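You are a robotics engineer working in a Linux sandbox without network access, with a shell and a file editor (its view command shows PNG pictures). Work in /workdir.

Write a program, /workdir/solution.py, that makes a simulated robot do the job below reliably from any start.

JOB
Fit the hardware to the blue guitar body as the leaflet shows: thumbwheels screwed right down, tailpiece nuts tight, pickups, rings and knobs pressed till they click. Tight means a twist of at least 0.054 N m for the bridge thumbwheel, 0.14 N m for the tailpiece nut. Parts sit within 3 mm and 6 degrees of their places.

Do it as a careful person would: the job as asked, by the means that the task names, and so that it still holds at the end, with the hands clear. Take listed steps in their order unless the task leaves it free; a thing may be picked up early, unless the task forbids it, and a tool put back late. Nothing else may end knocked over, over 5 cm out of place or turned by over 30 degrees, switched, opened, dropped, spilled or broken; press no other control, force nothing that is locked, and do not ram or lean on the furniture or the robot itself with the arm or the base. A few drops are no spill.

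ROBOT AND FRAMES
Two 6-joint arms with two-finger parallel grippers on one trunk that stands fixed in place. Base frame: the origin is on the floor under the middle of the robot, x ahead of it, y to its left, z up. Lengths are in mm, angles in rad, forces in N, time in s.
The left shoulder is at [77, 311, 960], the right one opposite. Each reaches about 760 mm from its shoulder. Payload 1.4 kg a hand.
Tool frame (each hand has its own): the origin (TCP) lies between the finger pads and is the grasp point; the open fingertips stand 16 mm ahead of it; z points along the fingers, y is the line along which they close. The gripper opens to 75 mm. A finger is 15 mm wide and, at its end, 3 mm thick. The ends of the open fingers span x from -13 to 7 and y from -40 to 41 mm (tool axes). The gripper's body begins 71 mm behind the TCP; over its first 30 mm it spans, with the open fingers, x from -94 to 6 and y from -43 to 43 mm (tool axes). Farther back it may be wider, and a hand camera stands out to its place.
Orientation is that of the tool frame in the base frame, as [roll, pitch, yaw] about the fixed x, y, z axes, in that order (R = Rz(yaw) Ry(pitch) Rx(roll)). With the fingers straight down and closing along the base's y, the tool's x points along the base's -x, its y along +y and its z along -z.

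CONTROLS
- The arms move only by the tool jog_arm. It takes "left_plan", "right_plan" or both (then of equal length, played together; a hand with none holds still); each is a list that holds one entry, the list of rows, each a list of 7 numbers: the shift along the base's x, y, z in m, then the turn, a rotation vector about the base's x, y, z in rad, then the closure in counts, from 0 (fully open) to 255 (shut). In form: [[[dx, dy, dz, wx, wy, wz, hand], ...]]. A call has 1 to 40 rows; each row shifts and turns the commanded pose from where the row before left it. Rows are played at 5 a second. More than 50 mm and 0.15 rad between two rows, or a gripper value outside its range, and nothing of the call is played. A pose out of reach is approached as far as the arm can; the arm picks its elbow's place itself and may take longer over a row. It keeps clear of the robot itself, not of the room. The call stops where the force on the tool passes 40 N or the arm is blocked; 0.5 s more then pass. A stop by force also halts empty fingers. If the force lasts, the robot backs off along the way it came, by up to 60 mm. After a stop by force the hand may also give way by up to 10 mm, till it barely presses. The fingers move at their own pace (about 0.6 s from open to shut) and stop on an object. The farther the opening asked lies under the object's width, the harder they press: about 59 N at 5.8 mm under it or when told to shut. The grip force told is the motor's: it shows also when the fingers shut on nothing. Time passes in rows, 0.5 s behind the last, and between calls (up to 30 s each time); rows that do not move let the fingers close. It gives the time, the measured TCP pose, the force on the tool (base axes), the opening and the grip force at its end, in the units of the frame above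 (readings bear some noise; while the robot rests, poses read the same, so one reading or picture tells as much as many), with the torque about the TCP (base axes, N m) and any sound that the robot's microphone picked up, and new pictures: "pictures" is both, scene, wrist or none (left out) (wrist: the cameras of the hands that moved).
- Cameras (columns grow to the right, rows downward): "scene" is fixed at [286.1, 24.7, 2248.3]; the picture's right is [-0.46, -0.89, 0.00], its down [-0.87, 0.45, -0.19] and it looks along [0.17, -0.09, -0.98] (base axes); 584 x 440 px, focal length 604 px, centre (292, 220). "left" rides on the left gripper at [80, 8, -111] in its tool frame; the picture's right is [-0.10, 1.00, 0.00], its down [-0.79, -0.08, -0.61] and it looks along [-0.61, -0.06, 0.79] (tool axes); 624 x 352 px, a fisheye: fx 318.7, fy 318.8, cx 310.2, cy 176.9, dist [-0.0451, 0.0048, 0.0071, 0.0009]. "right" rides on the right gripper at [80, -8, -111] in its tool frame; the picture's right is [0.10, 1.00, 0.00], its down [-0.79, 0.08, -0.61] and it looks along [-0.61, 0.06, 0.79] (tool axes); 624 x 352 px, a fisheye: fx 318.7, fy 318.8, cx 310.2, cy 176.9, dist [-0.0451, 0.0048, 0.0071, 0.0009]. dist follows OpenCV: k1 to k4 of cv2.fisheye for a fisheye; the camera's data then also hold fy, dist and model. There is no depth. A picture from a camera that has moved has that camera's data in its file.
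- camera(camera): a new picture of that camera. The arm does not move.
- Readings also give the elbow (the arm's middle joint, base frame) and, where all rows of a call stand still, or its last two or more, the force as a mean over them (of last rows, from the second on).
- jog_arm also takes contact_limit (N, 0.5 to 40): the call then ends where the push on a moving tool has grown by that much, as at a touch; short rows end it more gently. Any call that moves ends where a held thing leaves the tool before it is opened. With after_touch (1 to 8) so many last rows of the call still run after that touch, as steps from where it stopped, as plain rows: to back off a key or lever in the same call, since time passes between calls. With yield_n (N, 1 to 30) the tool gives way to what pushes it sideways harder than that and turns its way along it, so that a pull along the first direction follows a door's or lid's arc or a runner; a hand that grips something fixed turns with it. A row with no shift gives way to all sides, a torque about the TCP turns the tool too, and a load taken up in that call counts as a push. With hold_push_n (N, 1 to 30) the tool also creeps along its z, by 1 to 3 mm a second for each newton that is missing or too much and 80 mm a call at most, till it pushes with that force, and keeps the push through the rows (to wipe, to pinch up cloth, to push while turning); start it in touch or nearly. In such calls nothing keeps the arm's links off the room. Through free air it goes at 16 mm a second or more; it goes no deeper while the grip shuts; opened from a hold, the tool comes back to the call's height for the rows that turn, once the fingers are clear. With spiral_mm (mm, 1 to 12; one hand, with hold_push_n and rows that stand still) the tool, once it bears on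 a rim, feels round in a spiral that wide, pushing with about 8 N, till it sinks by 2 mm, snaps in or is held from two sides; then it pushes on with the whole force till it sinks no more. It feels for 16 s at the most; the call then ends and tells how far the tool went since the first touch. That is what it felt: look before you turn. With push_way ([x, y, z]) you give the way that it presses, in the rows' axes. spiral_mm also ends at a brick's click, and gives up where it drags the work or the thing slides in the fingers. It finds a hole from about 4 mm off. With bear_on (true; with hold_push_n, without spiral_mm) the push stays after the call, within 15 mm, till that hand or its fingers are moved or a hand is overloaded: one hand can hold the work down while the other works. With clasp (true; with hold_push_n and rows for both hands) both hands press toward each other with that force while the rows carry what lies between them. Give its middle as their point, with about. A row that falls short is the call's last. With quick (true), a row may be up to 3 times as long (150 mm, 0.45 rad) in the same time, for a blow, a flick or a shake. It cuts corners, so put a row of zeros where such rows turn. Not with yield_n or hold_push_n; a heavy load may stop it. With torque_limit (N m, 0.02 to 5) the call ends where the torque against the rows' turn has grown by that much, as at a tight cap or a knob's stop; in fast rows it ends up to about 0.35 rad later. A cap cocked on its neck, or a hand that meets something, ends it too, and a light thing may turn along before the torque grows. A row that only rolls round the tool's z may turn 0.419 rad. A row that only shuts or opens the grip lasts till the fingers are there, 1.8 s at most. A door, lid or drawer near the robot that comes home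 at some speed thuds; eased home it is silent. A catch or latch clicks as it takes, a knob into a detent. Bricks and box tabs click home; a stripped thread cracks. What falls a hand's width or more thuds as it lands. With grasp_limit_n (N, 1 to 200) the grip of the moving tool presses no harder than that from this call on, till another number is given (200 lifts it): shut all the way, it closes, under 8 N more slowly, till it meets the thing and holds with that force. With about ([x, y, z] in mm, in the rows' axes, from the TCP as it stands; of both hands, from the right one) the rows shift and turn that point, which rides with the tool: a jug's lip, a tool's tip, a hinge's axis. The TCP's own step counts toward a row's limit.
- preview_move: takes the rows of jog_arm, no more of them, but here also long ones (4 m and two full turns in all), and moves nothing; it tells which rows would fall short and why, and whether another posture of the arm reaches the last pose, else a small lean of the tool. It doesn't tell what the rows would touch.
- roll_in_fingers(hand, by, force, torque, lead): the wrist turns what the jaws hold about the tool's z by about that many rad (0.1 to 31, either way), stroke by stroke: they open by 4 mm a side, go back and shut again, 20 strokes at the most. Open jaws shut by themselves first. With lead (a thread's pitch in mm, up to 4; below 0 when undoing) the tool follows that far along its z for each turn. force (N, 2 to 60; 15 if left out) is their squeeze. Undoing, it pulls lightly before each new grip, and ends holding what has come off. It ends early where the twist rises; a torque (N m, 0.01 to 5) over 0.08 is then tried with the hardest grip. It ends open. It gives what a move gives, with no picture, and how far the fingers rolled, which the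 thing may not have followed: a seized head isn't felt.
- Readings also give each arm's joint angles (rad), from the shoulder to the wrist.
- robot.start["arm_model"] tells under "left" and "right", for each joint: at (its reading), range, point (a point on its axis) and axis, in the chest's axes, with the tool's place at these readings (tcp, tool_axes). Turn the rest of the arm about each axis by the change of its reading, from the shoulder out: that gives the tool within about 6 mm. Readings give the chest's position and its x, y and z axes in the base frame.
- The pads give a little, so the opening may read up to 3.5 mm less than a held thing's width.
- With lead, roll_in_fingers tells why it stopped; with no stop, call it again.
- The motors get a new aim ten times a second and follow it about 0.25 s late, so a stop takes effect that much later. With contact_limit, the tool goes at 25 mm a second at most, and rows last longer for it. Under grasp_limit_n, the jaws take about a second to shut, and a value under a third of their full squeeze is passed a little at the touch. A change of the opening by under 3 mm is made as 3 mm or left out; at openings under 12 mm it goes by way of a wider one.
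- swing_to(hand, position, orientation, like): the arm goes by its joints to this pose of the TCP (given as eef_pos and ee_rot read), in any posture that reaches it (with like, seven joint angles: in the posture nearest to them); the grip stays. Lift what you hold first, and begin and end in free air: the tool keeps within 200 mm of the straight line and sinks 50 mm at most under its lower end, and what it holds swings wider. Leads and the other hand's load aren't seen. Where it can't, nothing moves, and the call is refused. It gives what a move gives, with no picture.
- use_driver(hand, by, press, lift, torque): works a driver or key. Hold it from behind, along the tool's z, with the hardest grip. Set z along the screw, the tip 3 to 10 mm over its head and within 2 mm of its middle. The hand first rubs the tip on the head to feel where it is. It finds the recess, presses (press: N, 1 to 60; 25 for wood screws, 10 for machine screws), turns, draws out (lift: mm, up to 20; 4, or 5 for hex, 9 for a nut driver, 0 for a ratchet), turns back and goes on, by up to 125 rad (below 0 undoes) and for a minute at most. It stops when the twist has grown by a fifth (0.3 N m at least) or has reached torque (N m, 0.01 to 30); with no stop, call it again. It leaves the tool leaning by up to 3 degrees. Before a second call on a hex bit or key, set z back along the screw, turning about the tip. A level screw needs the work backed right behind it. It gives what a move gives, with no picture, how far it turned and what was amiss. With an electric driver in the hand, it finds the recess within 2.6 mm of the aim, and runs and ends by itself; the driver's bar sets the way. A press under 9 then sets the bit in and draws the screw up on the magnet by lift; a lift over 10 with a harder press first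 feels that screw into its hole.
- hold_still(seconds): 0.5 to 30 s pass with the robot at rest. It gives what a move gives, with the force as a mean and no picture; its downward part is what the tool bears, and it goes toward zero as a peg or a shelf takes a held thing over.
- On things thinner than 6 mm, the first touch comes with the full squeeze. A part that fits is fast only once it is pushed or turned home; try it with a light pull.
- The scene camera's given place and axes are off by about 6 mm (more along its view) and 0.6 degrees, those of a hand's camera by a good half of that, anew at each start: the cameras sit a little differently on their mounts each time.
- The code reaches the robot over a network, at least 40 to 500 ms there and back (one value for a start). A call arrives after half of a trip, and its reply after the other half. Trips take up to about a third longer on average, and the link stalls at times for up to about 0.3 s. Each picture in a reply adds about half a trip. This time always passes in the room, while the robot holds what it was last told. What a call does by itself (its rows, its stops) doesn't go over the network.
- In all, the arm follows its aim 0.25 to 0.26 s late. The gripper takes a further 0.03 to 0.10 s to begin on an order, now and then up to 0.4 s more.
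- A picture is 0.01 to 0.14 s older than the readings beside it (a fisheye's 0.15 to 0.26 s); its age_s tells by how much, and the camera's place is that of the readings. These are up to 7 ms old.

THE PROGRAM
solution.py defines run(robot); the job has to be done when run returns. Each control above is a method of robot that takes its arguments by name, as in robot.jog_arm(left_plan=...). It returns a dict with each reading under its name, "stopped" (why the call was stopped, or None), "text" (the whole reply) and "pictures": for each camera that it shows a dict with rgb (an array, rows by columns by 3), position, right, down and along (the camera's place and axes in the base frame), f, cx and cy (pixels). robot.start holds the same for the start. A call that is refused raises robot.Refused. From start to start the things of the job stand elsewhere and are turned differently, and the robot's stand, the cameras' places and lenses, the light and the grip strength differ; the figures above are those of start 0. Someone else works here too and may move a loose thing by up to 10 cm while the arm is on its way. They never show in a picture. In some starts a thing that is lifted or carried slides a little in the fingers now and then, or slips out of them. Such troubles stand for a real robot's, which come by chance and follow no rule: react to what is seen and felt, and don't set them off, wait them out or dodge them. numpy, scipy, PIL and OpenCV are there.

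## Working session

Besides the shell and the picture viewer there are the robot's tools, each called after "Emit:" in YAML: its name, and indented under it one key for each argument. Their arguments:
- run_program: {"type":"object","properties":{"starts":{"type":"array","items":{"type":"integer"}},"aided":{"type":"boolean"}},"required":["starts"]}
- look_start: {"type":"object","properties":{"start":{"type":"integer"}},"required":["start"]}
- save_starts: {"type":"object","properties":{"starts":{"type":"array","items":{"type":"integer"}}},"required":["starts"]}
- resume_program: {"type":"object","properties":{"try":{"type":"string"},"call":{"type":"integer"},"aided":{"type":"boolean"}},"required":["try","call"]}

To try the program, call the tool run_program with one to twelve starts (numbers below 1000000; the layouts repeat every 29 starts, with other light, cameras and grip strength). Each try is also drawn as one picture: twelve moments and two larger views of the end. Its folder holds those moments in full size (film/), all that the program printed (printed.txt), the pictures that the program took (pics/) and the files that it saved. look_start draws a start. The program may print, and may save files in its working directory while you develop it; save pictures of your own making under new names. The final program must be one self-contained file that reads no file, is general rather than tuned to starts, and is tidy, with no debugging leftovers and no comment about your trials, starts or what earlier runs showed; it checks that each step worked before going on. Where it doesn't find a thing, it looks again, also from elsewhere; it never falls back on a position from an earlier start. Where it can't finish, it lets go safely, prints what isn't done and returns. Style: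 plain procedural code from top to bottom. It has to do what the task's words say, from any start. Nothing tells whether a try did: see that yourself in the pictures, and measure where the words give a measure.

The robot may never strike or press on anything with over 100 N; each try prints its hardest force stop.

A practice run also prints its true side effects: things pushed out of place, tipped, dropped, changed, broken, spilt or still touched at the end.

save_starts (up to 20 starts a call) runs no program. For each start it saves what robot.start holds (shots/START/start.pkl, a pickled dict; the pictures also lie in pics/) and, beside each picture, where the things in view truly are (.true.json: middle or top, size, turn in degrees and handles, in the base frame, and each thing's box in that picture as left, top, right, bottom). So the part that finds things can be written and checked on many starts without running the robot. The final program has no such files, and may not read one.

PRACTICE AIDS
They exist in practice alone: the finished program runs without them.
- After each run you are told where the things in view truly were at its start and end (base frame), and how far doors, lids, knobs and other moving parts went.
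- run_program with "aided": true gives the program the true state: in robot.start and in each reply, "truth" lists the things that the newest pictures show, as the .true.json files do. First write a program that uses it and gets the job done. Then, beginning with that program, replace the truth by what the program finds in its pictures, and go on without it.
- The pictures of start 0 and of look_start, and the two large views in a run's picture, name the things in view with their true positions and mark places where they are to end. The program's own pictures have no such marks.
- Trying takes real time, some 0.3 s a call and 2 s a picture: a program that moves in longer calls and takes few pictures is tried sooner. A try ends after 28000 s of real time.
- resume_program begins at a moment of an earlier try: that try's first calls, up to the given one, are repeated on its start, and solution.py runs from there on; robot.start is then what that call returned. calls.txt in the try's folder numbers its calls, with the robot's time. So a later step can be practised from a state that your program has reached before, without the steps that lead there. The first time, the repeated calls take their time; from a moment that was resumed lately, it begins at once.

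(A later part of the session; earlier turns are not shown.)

Emit:
run_program:
  starts: [1,2,5,6,8,10,13,15,22,26,27,28]
  aided: true

```text
start 1: the program ran to its end; ended at 6829 s after 6044 calls; force stops 0; side effects: none; picture: runs/023_start1/film.png
truly, at the start (base frame, mm): saddle bridge middle [359.0, -339.0, 753.0], turned -90.0 degrees; stop tailpiece middle [359.0, -259.0, 753.0], turned -90.0 degrees; silver neck pickup middle [586.0, -345.0, 760.0], turned -177.0 degrees; pickup ring middle [470.0, -339.0, 750.0], turned -90.0 degrees; black bridge pickup middle [575.0, -260.0, 760.0], turned -90.0 degrees; pickup ring middle [470.0, -259.0, 750.0], turned -90.0 degrees; bridge thumbwheel middle [583.0, 426.0, 756.0], turned -90.0 degrees; tailpiece nut middle [515.0, 454.0, 753.0], turned -93.0 degrees; gold volume knob middle [514.0, 506.0, 748.0], turned 93.0 degrees; black tone knob middle [386.0, 514.0, 748.0], turned -83.0 degrees; bridge thumbwheel middle [583.0, 350.0, 756.0], turned -90.0 degrees; tailpiece nut middle [513.0, 350.0, 753.0], turned -90.0 degrees; gold volume knob middle [437.0, 316.0, 754.0], turned 113.0 degrees; black tone knob middle [363.0, 344.0, 754.0], turned -170.0 degrees; knob tray middle [478.0, 388.0, 749.0], turned -90.0 degrees; blue guitar body middle [610.0, 50.0, 777.0], turned -90.0 degrees
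truly, at the end (base frame, mm): saddle bridge middle [405.0, 112.0, 801.0], turned -58.0 degrees; stop tailpiece middle [382.0, 152.0, 796.0], turned -60.0 degrees; silver neck pickup middle [480.0, -11.0, 783.0], turned -59.0 degrees; pickup ring middle [480.0, -11.0, 789.0], turned -59.0 degrees; black bridge pickup middle [431.0, 71.0, 783.0], turned -59.0 degrees; pickup ring middle [431.0, 71.0, 789.0], turned -59.0 degrees; bridge thumbwheel middle [374.0, 93.0, 791.0], turned 121.0 degrees; tailpiece nut middle [346.0, 131.0, 810.0], turned -155.0 degrees; gold volume knob middle [336.0, 66.0, 795.0], turned -36.0 degrees; black tone knob middle [257.0, 112.0, 795.0], turned -155.0 degrees; bridge thumbwheel middle [437.0, 131.0, 791.0], turned -115.0 degrees; tailpiece nut middle [417.0, 173.0, 810.0], turned -119.0 degrees; gold volume knob middle [438.0, 327.0, 754.0], turned 103.0 degrees; black tone knob middle [289.0, 155.0, 795.0], turned 157.0 degrees; knob tray middle [478.0, 388.0, 749.0], turned -90.0 degrees; hand microphone middle [184.0, 519.0, 774.0], turned 94.0 degrees
FAILED 5 nut False
FAILED 13 gold knob False

start 2: the program ran to its end; ended at 1737 s after 984 calls; force stops 0; side effects: none; picture: runs/023_start2/film.png
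truly, at the start (base frame, mm): saddle bridge middle [384.0, -336.0, 753.0], turned -91.0 degrees; stop tailpiece middle [385.0, -256.0, 753.0], turned -91.0 degrees; silver neck pickup middle [600.0, -340.0, 760.0], turned -91.0 degrees; pickup ring middle [495.0, -338.0, 750.0], turned -91.0 degrees; black bridge pickup middle [582.0, -259.0, 760.0], turned -173.0 degrees; pickup ring middle [496.0, -258.0, 750.0], turned -91.0 degrees; bridge thumbwheel middle [572.0, 426.0, 756.0], turned -90.0 degrees; tailpiece nut middle [506.0, 449.0, 753.0], turned 138.0 degrees; gold volume knob middle [459.0, 419.0, 754.0], turned -38.0 degrees; black tone knob middle [483.0, 518.0, 748.0], turned -32.0 degrees; bridge thumbwheel middle [572.0, 350.0, 756.0], turned -90.0 degrees; tailpiece nut middle [531.0, 334.0, 753.0], turned -109.0 degrees; gold volume knob middle [455.0, 333.0, 754.0], turned 88.0 degrees; black tone knob middle [362.0, 350.0, 754.0], turned -90.0 degrees; hand microphone middle [183.0, 519.0, 774.0], turned 94.0 degrees; cassette winder crank middle [190.0, 734.0, 792.0], turned to -0.0 degrees (shut 0.0, open 360.0)
truly, at the end (base frame, mm): saddle bridge middle [405.0, 102.0, 801.0], turned -60.0 degrees; stop tailpiece middle [383.0, 144.0, 796.0], turned -60.0 degrees; silver neck pickup middle [477.0, -20.0, 783.0], turned -60.0 degrees; pickup ring middle [477.0, -20.0, 789.0], turned -60.0 degrees; black bridge pickup middle [430.0, 62.0, 783.0], turned -61.0 degrees; pickup ring middle [430.0, 62.0, 789.0], turned -60.0 degrees; bridge thumbwheel middle [374.0, 85.0, 791.0], turned 119.0 degrees; tailpiece nut middle [418.0, 165.0, 810.0], turned 77.0 degrees; gold volume knob middle [335.0, 60.0, 795.0], turned -111.0 degrees;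 black tone knob middle [257.0, 107.0, 795.0], turned -108.0 degrees; bridge thumbwheel middle [438.0, 122.0, 791.0], turned -114.0 degrees; tailpiece nut middle [347.0, 124.0, 810.0], turned -149.0 degrees; gold volume knob middle [279.0, 56.0, 795.0], turned 38.0 degrees; black tone knob middle [290.0, 149.0, 795.0], turned -125.0 degrees; knob tray middle [466.0, 387.0, 749.0], turned -90.0 degrees; hand microphone middle [183.0, 519.0, 774.0], turned 94.0 degrees
truly, parts that move: cassette winder crank turns from 0 (shut) to 360 (open) degrees: -0 at the start, -0 to -0 on the way, -0 at the end

start 5: the program ran to its end; ended at 5128 s after 4458 calls; force stops 0; side effects: none; picture: runs/023_start5/film.png
truly, at the start (base frame, mm): saddle bridge middle [385.0, -286.0, 753.0], turned -89.0 degrees; stop tailpiece middle [383.0, -206.0, 753.0], turned -89.0 degrees; silver neck pickup middle [601.0, -283.0, 760.0], turned -89.0 degrees; pickup ring middle [496.0, -284.0, 750.0], turned -89.0 degrees; black bridge pickup middle [599.0, -203.0, 760.0], turned -89.0 degrees; pickup ring middle [494.0, -204.0, 750.0], turned -89.0 degrees; bridge thumbwheel middle [583.0, 476.0, 756.0], turned -90.0 degrees; tailpiece nut middle [539.0, 485.0, 753.0], turned -161.0 degrees; gold volume knob middle [432.0, 559.0, 748.0], turned 43.0 degrees; black tone knob middle [347.0, 568.0, 748.0], turned -35.0 degrees; bridge thumbwheel middle [583.0, 400.0, 756.0], turned -90.0 degrees; tailpiece nut middle [504.0, 371.0, 753.0], turned -59.0 degrees; gold volume knob middle [448.0, 380.0, 754.0], turned 96.0 degrees; black tone knob middle [373.0, 400.0, 754.0], turned -90.0 degrees; hand microphone middle [184.0, 569.0, 774.0], turned 94.0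 degrees; plectrum middle [-21.0, 554.0, 760.0], turned -52.0 degrees
truly, at the end (base frame, mm): saddle bridge middle [410.0, 162.0, 801.0], turned -60.0 degrees; stop tailpiece middle [386.0, 205.0, 796.0], turned -60.0 degrees; silver neck pickup middle [480.0, 39.0, 783.0], turned -60.0 degrees; pickup ring middle [480.0, 39.0, 789.0], turned -60.0 degrees; black bridge pickup middle [433.0, 121.0, 783.0], turned -60.0 degrees; pickup ring middle [433.0, 121.0, 789.0], turned -60.0 degrees; bridge thumbwheel middle [441.0, 181.0, 791.0], turned -124.0 degrees; tailpiece nut middle [421.0, 224.0, 810.0], turned 155.0 degrees; gold volume knob middle [338.0, 119.0, 795.0], turned -80.0 degrees; black tone knob middle [293.0, 208.0, 795.0], turned -88.0 degrees; bridge thumbwheel middle [377.0, 145.0, 791.0], turned -116.0 degrees; tailpiece nut middle [350.0, 183.0, 810.0], turned -97.0 degrees; gold volume knob middle [283.0, 116.0, 795.0], turned 56.0 degrees; black tone knob middle [260.0, 167.0, 795.0], turned -155.0 degrees; knob tray middle [478.0, 438.0, 749.0], turned -90.0 degrees; hand microphone middle [184.0, 569.0, 774.0], turned 94.0 degrees
FAILED 4 nut False

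start 6: the program ran to its end; ended at 5874 s after 4730 calls; force stops 0; side effects: none; picture: runs/023_start6/film.png
truly, at the start (base frame, mm): saddle bridge middle [416.0, -381.0, 753.0], turned -90.0 degrees; stop tailpiece middle [416.0, -301.0, 753.0], turned -90.0 degrees; silver neck pickup middle [632.0, -382.0, 760.0], turned -90.0 degrees; pickup ring middle [527.0, -381.0, 750.0], turned -90.0 degrees; black bridge pickup middle [632.0, -302.0, 760.0], turned -90.0 degrees; pickup ring middle [527.0, -301.0, 750.0], turned -90.0 degrees; bridge thumbwheel middle [633.0, 376.0, 756.0], turned -90.0 degrees; tailpiece nut middle [574.0, 456.0, 747.0], turned 103.0 degrees; gold volume knob middle [521.0, 459.0, 748.0], turned -24.0 degrees; black tone knob middle [386.0, 468.0, 748.0], turned -7.0 degrees; bridge thumbwheel middle [633.0, 300.0, 756.0], turned -90.0 degrees; tailpiece nut middle [563.0, 300.0, 753.0], turned -90.0 degrees; gold volume knob middle [477.0, 267.0, 754.0], turned 19.0 degrees; black tone knob middle [423.0, 300.0, 754.0], turned -90.0 degrees; hand microphone middle [234.0, 469.0, 774.0], turned 94.0 degrees; cassette winder crank middle [240.0, 684.0, 792.0], turned to -0.0 degrees (shut 0.0, open 360.0)
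truly, at the end (base frame, mm): saddle bridge middle [470.0, 61.0, 801.0], turned -61.0 degrees; stop tailpiece middle [447.0, 103.0, 796.0], turned -63.0 degrees; silver neck pickup middle [539.0, -63.0, 783.0], turned -61.0 degrees; pickup ring middle [493.0, 20.0, 789.0], turned -61.0 degrees; black bridge pickup middle [493.0, 20.0, 783.0], turned -61.0 degrees; pickup ring middle [539.0, -63.0, 789.0], turned -61.0 degrees; bridge thumbwheel middle [503.0, 80.0, 791.0], turned -100.0 degrees; tailpiece nut middle [412.0, 83.0, 810.0], turned 32.0 degrees; gold volume knob middle [343.0, 17.0, 795.0], turned -159.0 degrees; black tone knob middle [322.0, 68.0, 795.0], turned -80.0 degrees; bridge thumbwheel middle [438.0, 44.0, 791.0], turned -126.0 degrees; tailpiece nut middle [484.0, 123.0, 810.0], turned -112.0 degrees; gold volume knob middle [399.0, 19.0, 795.0], turned -21.0 degrees; black tone knob middle [355.0, 109.0, 795.0], turned -124.0 degrees; hand microphone middle [234.0, 469.0, 774.0], turned 94.0 degrees; knob tray middle [528.0, 338.0, 749.0], turned -90.0 degrees
truly, parts that move: cassette winder crank turns from 0 (shut) to 360 (open) degrees: -0 at the start, -0 to -0 on the way, -0 at the end
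FAILED 4 nut False

start 8: the program ran to its end; ended at 1931 s after 1008 calls; force stops 0; side effects: none; picture: runs/023_start8/film.png
truly, at the start (base frame, mm): saddle bridge middle [374.0, -472.0, 753.0], turned -90.0 degrees; stop tailpiece middle [374.0, -392.0, 753.0], turned -90.0 degrees; silver neck pickup middle [590.0, -471.0, 760.0], turned -90.0 degrees; pickup ring middle [485.0, -472.0, 750.0], turned -90.0 degrees; black bridge pickup middle [590.0, -391.0, 760.0], turned -90.0 degrees; pickup ring middle [485.0, -392.0, 750.0], turned -90.0 degrees; bridge thumbwheel middle [583.0, 276.0, 756.0], turned -90.0 degrees; tailpiece nut middle [489.0, 286.0, 753.0], turned 56.0 degrees; gold volume knob middle [443.0, 276.0, 754.0], turned -90.0 degrees; black tone knob middle [384.0, 368.0, 748.0], turned 108.0 degrees; bridge thumbwheel middle [583.0, 200.0, 756.0], turned -90.0 degrees; tailpiece nut middle [545.0, 176.0, 753.0], turned -109.0 degrees; gold volume knob middle [443.0, 200.0, 754.0], turned -90.0 degrees; black tone knob middle [382.0, 181.0, 754.0], turned 140.0 degrees; hand microphone middle [183.0, 369.0, 774.0], turned 94.0 degrees; cassette winder crank middle [190.0, 584.0, 792.0], turned to -0.0 degrees (shut 0.0, open 360.0)
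truly, at the end (base frame, mm): saddle bridge middle [412.0, -43.0, 801.0], turned -59.0 degrees; stop tailpiece middle [388.0, -3.0, 796.0], turned -59.0 degrees; silver neck pickup middle [486.0, -165.0, 783.0], turned -59.0 degrees; pickup ring middle [486.0, -165.0, 789.0], turned -60.0 degrees; black bridge pickup middle [437.0, -84.0, 783.0], turned -59.0 degrees; pickup ring middle [437.0, -84.0, 789.0], turned -60.0 degrees; bridge thumbwheel middle [381.0, -61.0, 791.0], turned -174.0 degrees; tailpiece nut middle [353.0, -23.0, 811.0], turned 114.0 degrees; gold volume knob middle [343.0, -87.0, 795.0], turned -144.0 degrees; black tone knob middle [296.0, 1.0, 795.0], turned 55.0 degrees; bridge thumbwheel middle [444.0, -23.0, 791.0], turned -123.0 degrees; tailpiece nut middle [424.0, 19.0, 810.0], turned -155.0 degrees; gold volume knob middle [287.0, -91.0, 795.0], turned -150.0 degrees; black tone knob middle [264.0, -41.0, 795.0], turned 111.0 degrees; hand microphone middle [183.0, 369.0, 774.0], turned 94.0 degrees; pickup tray middle [477.0, -432.0, 746.0], turned -90.0 degrees
truly, parts that move: cassette winder crank turns from 0 (shut) to 360 (open) degrees: -0 at the start, -0 to -0 on the way, -0 at the end
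FAILED 5 nut REFUSED row 1 steps farther than a row can; nothing moved
FAILED 11 black knob False

start 10: the program ran to its end; ended at 1992 s after 1178 calls; force stops 0; side effects: none; picture: runs/023_start10/film.png
truly, at the start (base frame, mm): saddle bridge middle [445.0, -435.0, 753.0], turned -89.0 degrees; stop tailpiece middle [443.0, -355.0, 753.0], turned -89.0 degrees; silver neck pickup middle [661.0, -429.0, 760.0], turned -89.0 degrees; pickup ring middle [556.0, -432.0, 750.0], turned -89.0 degrees; black bridge pickup middle [652.0, -337.0, 760.0], turned -65.0 degrees; pickup ring middle [554.0, -352.0, 750.0], turned -89.0 degrees; bridge thumbwheel middle [633.0, 326.0, 756.0], turned -90.0 degrees; tailpiece nut middle [552.0, 408.0, 747.0], turned 118.0 degrees; gold volume knob middle [504.0, 405.0, 748.0], turned 133.0 degrees; black tone knob middle [386.0, 408.0, 748.0], turned -93.0 degrees; bridge thumbwheel middle [633.0, 250.0, 756.0], turned -90.0 degrees; tailpiece nut middle [536.0, 235.0, 753.0], turned -29.0 degrees; gold volume knob middle [493.0, 250.0, 754.0], turned -90.0 degrees; black tone knob middle [403.0, 228.0, 754.0], turned -45.0 degrees; hand microphone middle [234.0, 419.0, 774.0], turned 94.0 degrees; cassette winder crank middle [240.0, 634.0, 792.0], turned to -0.0 degrees (shut 0.0, open 360.0)
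truly, at the end (base frame, mm): saddle bridge middle [469.0, 7.0, 801.0], turned -61.0 degrees; stop tailpiece middle [446.0, 49.0, 796.0], turned -62.0 degrees; silver neck pickup middle [537.0, -118.0, 783.0], turned -61.0 degrees; pickup ring middle [537.0, -118.0, 789.0], turned -62.0 degrees; black bridge pickup middle [492.0, -34.0, 783.0], turned -61.0 degrees; pickup ring middle [492.0, -34.0, 789.0], turned -61.0 degrees; bridge thumbwheel middle [502.0, 26.0, 791.0], turned -138.0 degrees; tailpiece nut middle [411.0, 30.0, 810.0], turned 63.0 degrees; gold volume knob middle [342.0, -36.0, 795.0], turned -10.0 degrees; black tone knob middle [354.0, 56.0, 795.0], turned 166.0 degrees; bridge thumbwheel middle [437.0, -10.0, 791.0], turned -148.0 degrees; tailpiece nut middle [483.0, 69.0, 810.0], turned -70.0 degrees; gold volume knob middle [398.0, -34.0, 795.0], turned -136.0 degrees; black tone knob middle [321.0, 15.0, 795.0], turned -94.0 degrees; hand microphone middle [234.0, 419.0, 774.0], turned 94.0 degrees; pickup tray middle [547.0, -392.0, 746.0], turned -89.0 degrees
truly, parts that move: cassette winder crank turns from 0 (shut) to 360 (open) degrees: -0 at the start, -0 to -0 on the way, -0 at the end

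start 13: the program ran to its end; ended at 6206 s after 4804 calls; force stops 0; side effects: none; picture: runs/023_start13/film.png
truly, at the start (base frame, mm): saddle bridge middle [426.0, -428.0, 753.0], turned -92.0 degrees; stop tailpiece middle [429.0, -348.0, 753.0], turned -92.0 degrees; silver neck pickup middle [642.0, -435.0, 760.0], turned -92.0 degrees; pickup ring middle [537.0, -432.0, 750.0], turned -92.0 degrees; black bridge pickup middle [650.0, -370.0, 760.0], turned 68.0 degrees; pickup ring middle [540.0, -352.0, 750.0], turned -92.0 degrees; bridge thumbwheel middle [633.0, 326.0, 756.0], turned -90.0 degrees; tailpiece nut middle [540.0, 317.0, 753.0], turned 33.0 degrees; gold volume knob middle [471.0, 416.0, 748.0], turned -114.0 degrees; black tone knob middle [384.0, 356.0, 754.0], turned 58.0 degrees; bridge thumbwheel middle [633.0, 250.0, 756.0], turned -90.0 degrees; tailpiece nut middle [585.0, 258.0, 753.0], turned 55.0 degrees; gold volume knob middle [495.0, 232.0, 754.0], turned 6.0 degrees; black tone knob middle [423.0, 250.0, 754.0], turned -90.0 degrees; hand microphone middle [234.0, 419.0, 774.0], turned 94.0 degrees; cassette winder crank middle [240.0, 634.0, 792.0], turned to -0.0 degrees (shut 0.0, open 360.0)
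truly, at the end (base frame, mm): saddle bridge middle [461.0, 6.0, 801.0], turned -61.0 degrees; stop tailpiece middle [438.0, 48.0, 796.0], turned -62.0 degrees; silver neck pickup middle [531.0, -118.0, 783.0], turned -61.0 degrees; pickup ring middle [485.0, -35.0, 789.0], turned -61.0 degrees; black bridge pickup middle [485.0, -35.0, 783.0], turned 119.0 degrees; pickup ring middle [531.0, -118.0, 789.0], turned -61.0 degrees; bridge thumbwheel middle [494.0, 25.0, 791.0], turned -124.0 degrees; tailpiece nut middle [474.0, 68.0, 810.0], turned 2.0 degrees; gold volume knob middle [334.0, -38.0, 795.0], turned 165.0 degrees; black tone knob middle [346.0, 54.0, 795.0], turned 18.0 degrees; bridge thumbwheel middle [429.0, -11.0, 791.0], turned -133.0 degrees; tailpiece nut middle [403.0, 28.0, 810.0], turned 17.0 degrees; gold volume knob middle [390.0, -36.0, 795.0], turned -39.0 degrees; black tone knob middle [313.0, 13.0, 795.0], turned -138.0 degrees; hand microphone middle [234.0, 419.0, 774.0], turned 94.0 degrees; pickup tray middle [531.0, -392.0, 746.0], turned -92.0 degrees
truly, parts that move: cassette winder crank turns from 0 (shut) to 360 (open) degrees: -0 at the start, -0 to -0 on the way, -0 at the end
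FAILED 5 nut False

start 15: the program ran to its end; ended at 2017 s after 1258 calls; force stops 0; side effects: none; picture: runs/023_start15/film.png
truly, at the start (base frame, mm): saddle bridge middle [373.0, -376.0, 753.0], turned -89.0 degrees; stop tailpiece middle [372.0, -296.0, 753.0], turned -89.0 degrees; silver neck pickup middle [589.0, -373.0, 760.0], turned -89.0 degrees; pickup ring middle [484.0, -374.0, 750.0], turned -89.0 degrees; black bridge pickup middle [592.0, -270.0, 760.0], turned -92.0 degrees; pickup ring middle [483.0, -294.0, 750.0], turned -89.0 degrees; bridge thumbwheel middle [583.0, 376.0, 756.0], turned -90.0 degrees; tailpiece nut middle [511.0, 396.0, 753.0], turned -98.0 degrees; gold volume knob middle [426.0, 372.0, 754.0], turned 179.0 degrees; black tone knob middle [337.0, 441.0, 748.0], turned -46.0 degrees; bridge thumbwheel middle [583.0, 300.0, 756.0], turned -90.0 degrees; tailpiece nut middle [513.0, 300.0, 753.0], turned -90.0 degrees; gold volume knob middle [394.0, 295.0, 754.0], turned 156.0 degrees; black tone knob middle [352.0, 299.0, 754.0], turned 90.0 degrees; hand microphone middle [184.0, 469.0, 774.0], turned 94.0 degrees; cassette winder crank middle [190.0, 684.0, 792.0], turned to -0.0 degrees (shut 0.0, open 360.0)
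truly, at the end (base frame, mm): saddle bridge middle [410.0, 55.0, 801.0], turned -60.0 degrees; stop tailpiece middle [386.0, 97.0, 796.0], turned -62.0 degrees; silver neck pickup middle [481.0, -68.0, 783.0], turned -60.0 degrees; pickup ring middle [481.0, -68.0, 789.0], turned -60.0 degrees; black bridge pickup middle [434.0, 15.0, 783.0], turned -60.0 degrees; pickup ring middle [434.0, 15.0, 789.0], turned -60.0 degrees; bridge thumbwheel middle [443.0, 75.0, 791.0], turned -121.0 degrees; tailpiece nut middle [352.0, 77.0, 810.0], turned -145.0 degrees; gold volume knob middle [340.0, 13.0, 795.0], turned 134.0 degrees; black tone knob middle [262.0, 61.0, 795.0], turned 174.0 degrees; bridge thumbwheel middle [378.0, 38.0, 791.0], turned -131.0 degrees; tailpiece nut middle [423.0, 118.0, 810.0], turned -121.0 degrees; gold volume knob middle [284.0, 10.0, 795.0], turned 105.0 degrees; black tone knob middle [295.0, 102.0, 795.0], turned 51.0 degrees; hand microphone middle [184.0, 469.0, 774.0], turned 94.0 degrees; pickup tray middle [475.0, -334.0, 746.0], turned -89.0 degrees
truly, parts that move: cassette winder crank turns from 0 (shut) to 360 (open) degrees: -0 at the start, -0 to -0 on the way, -0 at the end

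start 22: the program ran to its end; ended at 1661 s after 876 calls; force stops 0; side effects: none; picture: runs/023_start22/film.png
truly, at the start (base frame, mm): saddle bridge middle [393.0, -333.0, 753.0], turned -89.0 degrees; stop tailpiece middle [391.0, -253.0, 753.0], turned -89.0 degrees; silver neck pickup middle [609.0, -328.0, 760.0], turned -89.0 degrees; pickup ring middle [504.0, -330.0, 750.0], turned -89.0 degrees; black bridge pickup middle [616.0, -241.0, 760.0], turned 51.0 degrees; pickup ring middle [502.0, -250.0, 750.0], turned -89.0 degrees; bridge thumbwheel middle [568.0, 466.0, 756.0], turned -86.0 degrees; tailpiece nut middle [528.0, 467.0, 753.0], turned 54.0 degrees; gold volume knob middle [463.0, 451.0, 754.0], turned 116.0 degrees; black tone knob middle [358.0, 452.0, 754.0], turned -86.0 degrees; bridge thumbwheel middle [573.0, 390.0, 756.0], turned -86.0 degrees; tailpiece nut middle [530.0, 352.0, 753.0], turned -24.0 degrees; gold volume knob middle [455.0, 359.0, 754.0], turned 32.0 degrees; black tone knob middle [333.0, 341.0, 754.0], turned 112.0 degrees; pickup tray middle [495.0, -291.0, 746.0], turned -89.0 degrees; knob tray middle [465.0, 421.0, 749.0], turned -86.0 degrees
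truly, at the end (base frame, mm): saddle bridge middle [404.0, 108.0, 801.0], turned -61.0 degrees; stop tailpiece middle [381.0, 149.0, 796.0], turned -61.0 degrees; silver neck pickup middle [474.0, -15.0, 783.0], turned -61.0 degrees; pickup ring middle [474.0, -15.0, 789.0], turned -61.0 degrees; black bridge pickup middle [427.0, 68.0, 783.0], turned 119.0 degrees; pickup ring middle [427.0, 68.0, 789.0], turned -61.0 degrees; bridge thumbwheel middle [372.0, 92.0, 791.0], turned -147.0 degrees; tailpiece nut middle [417.0, 171.0, 812.0], turned 162.0 degrees; gold volume knob middle [277.0, 64.0, 795.0], turned 38.0 degrees; black tone knob middle [289.0, 156.0, 795.0], turned -119.0 degrees; bridge thumbwheel middle [436.0, 128.0, 791.0], turned -110.0 degrees; tailpiece nut middle [345.0, 131.0, 810.0], turned -63.0 degrees; gold volume knob middle [333.0, 67.0, 795.0], turned -9.0 degrees; black tone knob middle [256.0, 115.0, 795.0], turned 68.0 degrees; knob tray middle [465.0, 421.0, 749.0], turned -86.0 degrees; hand microphone middle [183.0, 519.0, 774.0], turned 94.0 degrees
FAILED 4 nut REFUSED row 1 steps farther than a row can; nothing moved

start 26: the program ran to its end; ended at 7506 s after 4881 calls; force stops 1, the hardest at 40 N; side effects: none; picture: runs/023_start26/film.png
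truly, at the start (base frame, mm): saddle bridge middle [389.0, -323.0, 753.0], turned -90.0 degrees; stop tailpiece middle [389.0, -243.0, 753.0], turned -90.0 degrees; silver neck pickup middle [615.0, -336.0, 760.0], turned 73.0 degrees; pickup ring middle [500.0, -323.0, 750.0], turned -90.0 degrees; black bridge pickup middle [605.0, -244.0, 760.0], turned -90.0 degrees; pickup ring middle [500.0, -243.0, 750.0], turned -90.0 degrees; bridge thumbwheel middle [583.0, 426.0, 756.0], turned -90.0 degrees; tailpiece nut middle [540.0, 448.0, 753.0], turned 29.0 degrees; gold volume knob middle [342.0, 505.0, 748.0], turned 11.0 degrees; black tone knob middle [369.0, 448.0, 754.0], turned 122.0 degrees; bridge thumbwheel middle [583.0, 350.0, 756.0], turned -90.0 degrees; tailpiece nut middle [526.0, 335.0, 753.0], turned 17.0 degrees; gold volume knob middle [448.0, 331.0, 754.0], turned 122.0 degrees; black tone knob middle [373.0, 350.0, 754.0], turned -90.0 degrees; hand microphone middle [184.0, 519.0, 774.0], turned 94.0 degrees; cassette winder crank middle [190.0, 734.0, 792.0], turned to -0.0 degrees (shut 0.0, open 360.0)
truly, at the end (base frame, mm): saddle bridge middle [410.0, 109.0, 801.0], turned -59.0 degrees; stop tailpiece middle [386.0, 150.0, 796.0], turned -59.0 degrees; silver neck pickup middle [615.0, -336.0, 760.0], turned 73.0 degrees; pickup ring middle [435.0, 68.0, 789.0], turned -59.0 degrees; black bridge pickup middle [605.0, -244.0, 760.0], turned -90.0 degrees; pickup ring middle [484.0, -14.0, 790.0], turned -59.0 degrees; bridge thumbwheel middle [378.0, 90.0, 791.0], turned -128.0 degrees; tailpiece nut middle [351.0, 128.0, 810.0], turned -40.0 degrees; gold volume knob middle [344.0, 496.0, 748.0], turned 16.0 degrees; black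 tone knob middle [293.0, 152.0, 795.0], turned 57.0 degrees; bridge thumbwheel middle [442.0, 128.0, 791.0], turned -118.0 degrees; tailpiece nut middle [421.0, 170.0, 810.0], turned -49.0 degrees; gold volume knob middle [341.0, 64.0, 795.0], turned 79.0 degrees; black tone knob middle [262.0, 109.0, 795.0], turned -136.0 degrees; knob tray middle [478.0, 388.0, 749.0], turned -90.0 degrees; hand microphone middle [184.0, 519.0, 774.0], turned 94.0 degrees
truly, parts that move: cassette winder crank turns from 0 (shut) to 360 (open) degrees: -0 at the start, -0 to -0 on the way, -0 at the end
FAILED 6 black pickup False
FAILED 7 silver pickup False
FAILED 9 ring False
FAILED 13 gold knob False

start 27: the program ran to its end; ended at 5463 s after 4906 calls; force stops 0; side effects: none; picture: runs/023_start27/film.png
truly, at the start (base frame, mm): saddle bridge middle [356.0, -430.0, 753.0], turned -92.0 degrees; stop tailpiece middle [359.0, -351.0, 753.0], turned -92.0 degrees; silver neck pickup middle [572.0, -439.0, 760.0], turned -92.0 degrees; pickup ring middle [467.0, -435.0, 750.0], turned -92.0 degrees; black bridge pickup middle [588.0, -365.0, 760.0], turned -8.0 degrees; pickup ring middle [470.0, -355.0, 750.0], turned -92.0 degrees; bridge thumbwheel middle [583.0, 326.0, 756.0], turned -90.0 degrees; tailpiece nut middle [526.0, 409.0, 747.0], turned 13.0 degrees; gold volume knob middle [432.0, 343.0, 754.0], turned -102.0 degrees; black tone knob middle [403.0, 408.0, 748.0], turned -129.0 degrees; bridge thumbwheel middle [583.0, 250.0, 756.0], turned -90.0 degrees; tailpiece nut middle [513.0, 250.0, 753.0], turned -90.0 degrees; gold volume knob middle [454.0, 227.0, 754.0], turned 155.0 degrees; black tone knob middle [366.0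, 221.0, 754.0], turned -176.0 degrees; hand microphone middle [183.0, 419.0, 774.0], turned 94.0 degrees; cassette winder crank middle [190.0, 634.0, 792.0], turned to -0.0 degrees (shut 0.0, open 360.0)
truly, at the end (base frame, mm): saddle bridge middle [415.0, 5.0, 801.0], turned -61.0 degrees; stop tailpiece middle [390.0, 47.0, 796.0], turned -61.0 degrees; silver neck pickup middle [485.0, -119.0, 783.0], turned -61.0 degrees; pickup ring middle [438.0, -36.0, 789.0], turned -61.0 degrees; black bridge pickup middle [438.0, -36.0, 783.0], turned -60.0 degrees; pickup ring middle [485.0, -119.0, 789.0], turned -61.0 degrees; bridge thumbwheel middle [382.0, -12.0, 791.0], turned -77.0 degrees; tailpiece nut middle [356.0, 27.0, 810.0], turned -39.0 degrees; gold volume knob middle [288.0, -40.0, 795.0], turned -158.0 degrees; black tone knob middle [266.0, 11.0, 795.0], turned 147.0 degrees; bridge thumbwheel middle [447.0, 24.0, 791.0], turned -127.0 degrees; tailpiece nut middle [427.0, 67.0, 810.0], turned -121.0 degrees; gold volume knob middle [344.0, -38.0, 795.0], turned 100.0 degrees; black tone knob middle [299.0, 52.0, 795.0], turned 138.0 degrees; hand microphone middle [183.0, 419.0, 774.0], turned 94.0 degrees; pickup tray middle [460.0, -395.0, 746.0], turned -92.0 degrees
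truly, parts that move: cassette winder crank turns from 0 (shut) to 360 (open) degrees: -0 at the start, -0 to -0 on the way, -0 at the end
FAILED 2 thumbwheel REFUSED row 1 steps farther than a row can; nothing moved
FAILED 4 nut False

start 28: the program ran to its end; ended at 3116 s after 2423 calls; force stops 34, the hardest at 82 N; side effects: none; picture: runs/023_start28/film.png
truly, at the start (base frame, mm): saddle bridge middle [374.0, -486.0, 753.0], turned -88.0 degrees; stop tailpiece middle [372.0, -406.0, 753.0], turned -88.0 degrees; silver neck pickup middle [590.0, -481.0, 760.0], turned -88.0 degrees; pickup ring middle [485.0, -484.0, 750.0], turned -88.0 degrees; black bridge pickup middle [593.0, -411.0, 760.0], turned 8.0 degrees; pickup ring middle [483.0, -404.0, 750.0], turned -88.0 degrees; bridge thumbwheel middle [583.0, 276.0, 756.0], turned -90.0 degrees; tailpiece nut middle [542.0, 356.0, 747.0], turned -108.0 degrees; gold volume knob middle [509.0, 274.0, 754.0], turned 68.0 degrees; black tone knob middle [407.0, 348.0, 748.0], turned -96.0 degrees; bridge thumbwheel middle [583.0, 200.0, 756.0], turned -90.0 degrees; tailpiece nut middle [529.0, 171.0, 753.0], turned -132.0 degrees; gold volume knob middle [443.0, 200.0, 754.0], turned -90.0 degrees; black tone knob middle [390.0, 192.0, 754.0], turned 15.0 degrees; hand microphone middle [184.0, 369.0, 774.0], turned 94.0 degrees; cassette winder crank middle [190.0, 584.0, 792.0], turned to -0.0 degrees (shut 0.0, open 360.0)
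truly, at the end (base frame, mm): saddle bridge middle [350.0, -99.0, 801.0], turned -51.0 degrees; stop tailpiece middle [320.0, -62.0, 796.0], turned -51.0 degrees; silver neck pickup middle [441.0, -209.0, 783.0], turned -50.0 degrees; pickup ring middle [441.0, -209.0, 789.0], turned -51.0 degrees; black bridge pickup middle [381.0, -135.0, 783.0], turned -50.0 degrees; pickup ring middle [381.0, -135.0, 789.0], turned -51.0 degrees; bridge thumbwheel middle [379.0, -75.0, 791.0], turned -98.0 degrees; tailpiece nut middle [289.0, -88.0, 810.0], turned 120.0 degrees; gold volume knob middle [288.0, -153.0, 795.0], turned 4.0 degrees; black tone knob middle [229.0, -73.0, 795.0], turned 107.0 degrees; bridge thumbwheel middle [322.0, -122.0, 791.0], turned -60.0 degrees; tailpiece nut middle [353.0, -36.0, 810.0], turned -162.0 degrees; gold volume knob middle [234.0, -166.0, 795.0], turned -132.0 degrees; black tone knob middle [388.0, 194.0, 754.0], turned 14.0 degrees; hand microphone middle [184.0, 369.0, 774.0], turned 94.0 degrees; pickup tray middle [477.0, -452.0, 746.0], turned -86.0 degrees
truly, parts that move: cassette winder crank turns from 0 (shut) to 360 (open) degrees: -0 at the start, -0 to -0 on the way, -0 at the end
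FAILED 11 black knob False
```

```bash
cd /workdir; for s in 1 2 5 6 8 10 13 15 22 26 27 28; do echo "== $s $(grep '^DONE' runs/023_start$s/log.txt | awk '{printf "%s:%s ", $2, int($NF)}')  on:$(grep '^ON' runs/023_start$s/log.txt | awk '{printf "%s", $2}') takefail $(grep -c '^TAKE F' runs/023_start$s/log.txt) putback $(grep -c '^PUT' runs/023_start$s/log.txt) lost $(grep -c '^LOST' runs/023_start$s/log.txt) bodylost $(grep -c '^BODY LOST' runs/023_start$s/log.txt)"; done; awk '/^DONE 3/{f=1} /^DONE 4/{exit} f' runs/023_start5/log.txt | grep "^PLAN\|^STROKE\|^TIGHT\|^SEATED\|^NO" | cut -c1-150 | head -50
```

```text
== 1 0:144 1:301 2:972 3:1008 4:2266 5:6088 6:6163 7:6319 8:6377 9:6442 10:6481 11:6521 12:6566 13:6819   on:0000000211000 takefail 0 putback 9 lost 0 bodylost 0
== 2 0:166 1:349 2:627 3:667 4:966 5:1248 6:1336 7:1405 8:1463 9:1520 10:1573 11:1639 12:1685 13:1731   on:00001010101000 takefail 2 putback 0 lost 0 bodylost 3
== 5 0:145 1:330 2:520 3:556 4:4466 5:4730 6:4798 7:4859 8:4903 9:4953 10:5003 11:5044 12:5087 13:5123   on:02301000000000 takefail 0 putback 0 lost 0 bodylost 0
== 6 0:150 1:414 2:598 3:640 4:5127 5:5382 6:5451 7:5518 8:5568 9:5629 10:5672 11:5730 12:5776 13:5867   on:04000000000000 takefail 0 putback 1 lost 0 bodylost 0
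== 8 0:174 1:419 2:768 3:833 4:1109 5:1368 6:1464 7:1542 8:1592 9:1648 10:1701 11:1801 12:1863 13:1919   on:00010000000000 takefail 0 putback 0 lost 0 bodylost 0
== 10 0:180 1:377 2:735 3:782 4:1218 5:1504 6:1572 7:1646 8:1707 9:1766 10:1816 11:1873 12:1922 13:1982   on:10000000000000 takefail 0 putback 0 lost 0 bodylost 0
== 13 0:159 1:368 2:601 3:642 4:1103 5:5714 6:5789 7:5866 8:5922 9:5983 10:6028 11:6095 12:6143 13:6199   on:01000000000100 takefail 0 putback 0 lost 0 bodylost 0
== 15 0:156 1:351 2:521 3:563 4:1311 5:1571 6:1642 7:1708 8:1749 9:1816 10:1860 11:1903 12:1945 13:2010   on:00000000010001 takefail 0 putback 0 lost 0 bodylost 0
== 22 0:182 1:372 2:540 3:612 4:831 5:1107 6:1189 7:1257 8:1305 9:1367 10:1458 11:1532 12:1580 13:1654   on:00000000000001 takefail 3 putback 0 lost 0 bodylost 0
== 26 0:175 1:346 2:502 3:692 4:5066 5:5321 6:5546 7:5753 8:5812 9:6126 10:6182 11:6243 12:6335 13:7495   on:00090014000 takefail 18 putback 7 lost 0 bodylost 31
== 27 0:139 1:391 2:534 3:593 4:4537 5:4793 6:5109 7:5173 8:5226 9:5278 10:5319 11:5368 12:5410 13:5457   on:00110000100000 takefail 0 putback 5 lost 0 bodylost 0
== 28 0:144 1:389 2:990 3:1050 4:1295 5:1549 6:1604 7:1798 8:1849 9:1923 10:1968 11:3014 12:3060 13:3105   on:0002000013000 takefail 3 putback 16 lost 0 bodylost 2
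SEATED nut None 0.83 [-0.39 -0.07  0.31  0.04  0.49  0.01] [([422.0, 222.0, 818.0], 156.0, 0, [810.0, 825.0])]
PLAN 0.0 1.8
STROKE 17.6 turned 0.57 [-0.14, -0.35, 0.07] [-2.3, 1.2, -1.7] 614.4
STROKE 17.6 turned 1.14 [-0.05, 0.0, 0.03] [2.7, -0.3, 0.5] 631.8
STROKE 17.8 turned 1.71 [0.02, 0.08, 0.08] [4.0, -0.4, 0.9] 649.9
STROKE 17.6 turned 2.28 [-0.09, -0.05, 0.06] [1.7, -0.9, 0.7] 667.4
STROKE 17.6 turned 2.85 [0.03, 0.27, 0.07] [6.2, -0.6, 1.6] 684.6
STROKE 17.8 turned 3.42 [-0.17, -0.43, 0.07] [-2.2, -0.5, 0.4] 702.4
STROKE 17.8 turned 3.99 [-0.05, -0.47, 0.04] [-3.2, 0.6, -0.1] 718.0
STROKE 17.6 turned 4.56 [-0.17, -0.4, 0.07] [-1.0, 1.7, -0.1] 735.4
STROKE 17.6 turned 5.13 [-0.2, -0.16, 0.02] [1.1, 1.2, 0.1] 752.1
STROKE 17.8 turned 5.70 [-0.27, -0.35, 0.07] [0.8, -0.1, -0.3] 769.0
STROKE 17.6 turned 6.02 [-0.15, 0.17, -0.22] [-2.1, 1.9, -0.8] 783.1
TIGHT [0.02 0.22 0.27] [0.12, 0.0, 0.27] [([422.0, 222.0, 810.0], 151.0, 0, [803.0, 818.0])]
STROKE 17.6 turned 6.06 [0.13, -0.19, -0.12] [2.4, 0.1, 0.8] 796.8
TIGHT [0.06 0.13 0.18] [0.04, -0.23, 0.18] [([422.0, 222.0, 810.0], 154.0, 0, [803.0, 818.0])]
STROKE 17.4 turned 6.11 [0.1, -0.25, -0.14] [2.1, 0.6, 2.7] 805.9
TIGHT [0.05 0.14 0.16] [-0.04, 0.05, 0.16] [([422.0, 222.0, 810.0], 155.0, 0, [803.0, 818.0])]
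STROKE 17.4 turned 6.16 [0.02, -0.22, -0.09] [1.4, 1.4, 1.3] 815.2
TIGHT [0.05 0.15 0.17] [-0.06, 0.11, 0.17] [([422.0, 223.0, 810.0], 154.0, 0, [803.0, 818.0])]
STROKE 17.4 turned 6.21 [0.07, -0.27, -0.15] [1.5, 0.6, 2.9] 826.0
TIGHT [0.1  0.09 0.16] [-0.05, 0.13, 0.16] [([422.0, 223.0, 810.0], 156.0, 0, [803.0, 818.0])]
STROKE 17.2 turned 6.25 [-0.05, -0.26, -0.15] [2.2, 0.6, 0.7] 837.7
TIGHT [0.13 0.18 0.15] [0.0, 0.12, 0.15] [([422.0, 223.0, 810.0], 154.0, 0, [803.0, 818.0])]
STROKE 17.4 turned 6.30 [0.1, -0.27, -0.09] [1.8, 0.5, 1.7] 846.9
TIGHT [0.05 0.14 0.19] [-0.04, 0.12, 0.19] [([422.0, 223.0, 810.0], 156.0, 0, [803.0, 818.0])]
STROKE 17.4 turned 6.35 [-0.04, 0.13, -0.09] [2.4, 1.0, 2.9] 858.5
TIGHT [0.1  0.18 0.14] [-0.05, 0.13, 0.14] [([422.0, 223.0, 810.0], 155.0, 0, [803.0, 818.0])]
STROKE 17.4 turned 6.40 [0.14, -0.2, -0.11] [1.1, 0.5, 1.9] 867.7
TIGHT [0.06 0.1  0.14] [-0.08, 0.15, 0.14] [([422.0, 223.0, 810.0], 156.0, 0, [803.0, 818.0])]
STROKE 17.4 turned 6.45 [0.05, -0.32, -0.13] [1.6, 0.0, 2.3] 877.1
TIGHT [0.03 0.15 0.18] [-0.03, 0.07, 0.18] [([422.0, 223.0, 810.0], 154.0, 0, [803.0, 818.0])]
STROKE 17.4 turned 6.49 [0.06, -0.18, -0.1] [0.9, -0.8, 1.8] 888.0
TIGHT [0.08 0.14 0.17] [-0.02, 0.05, 0.17] [([422.0, 223.0, 810.0], 155.0, 0, [803.0, 818.0])]
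STROKE 17.2 turned 6.54 [0.09, -0.26, -0.12] [2.6, -0.5, 1.1] 898.9
TIGHT [0.1  0.18 0.21] [-0.02, -0.2, 0.21] [([422.0, 223.0, 810.0], 154.0, 0, [803.0, 818.0])]
STROKE 17.4 turned 6.59 [-0.03, -0.28, -0.12] [2.7, 0.3, 2.8] 909.7
TIGHT [0.03 0.14 0.13] [-0.03, 0.13, 0.13] [([421.0, 223.0, 810.0], 155.0, 0, [803.0, 818.0])]
STROKE 17.4 turned 6.64 [0.03, -0.27, -0.13] [1.4, 0.1, 2.7] 918.7
TIGHT [0.08 0.13 0.19] [-0.02, 0.1, 0.19] [([421.0, 223.0, 810.0], 155.0, 0, [803.0, 818.0])]
STROKE 17.2 turned 6.68 [-0.06, -0.22, -0.18] [1.7, -1.0, 2.6] 928.0
TIGHT [-0.01  0.18  0.19] [-0.03, 0.17, 0.19] [([421.0, 223.0, 810.0], 154.0, 0, [803.0, 818.0])]
STROKE 17.4 turned 6.73 [0.07, -0.3, -0.12] [1.9, 0.8, 2.3] 938.8
TIGHT [0.14 0.1  0.15] [0.03, -0.05, 0.15] [([421.0, 223.0, 810.0], 156.0, 0, [803.0, 818.0])]
STROKE 17.4 turned 6.78 [0.11, -0.22, -0.08] [1.1, 0.3, 1.0] 948.6
TIGHT [0.1  0.11 0.21] [-0.07, 0.05, 0.21] [([421.0, 223.0, 810.0], 154.0, 0, [803.0, 818.0])]
STROKE 17.4 turned 6.83 [0.17, -0.2, -0.09] [2.4, -0.2, 1.9] 959.5
TIGHT [0.09 0.15 0.17] [-0.04, 0.07, 0.17] [([421.0, 223.0, 810.0], 156.0, 0, [803.0, 818.0])]
STROKE 17.4 turned 6.87 [0.03, -0.19, -0.19] [1.9, 0.2, 1.1] 968.7
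TIGHT [0.06 0.12 0.23] [0.03, -0.17, 0.23] [([421.0, 223.0, 810.0], 155.0, 0, [803.0, 818.0])]
```

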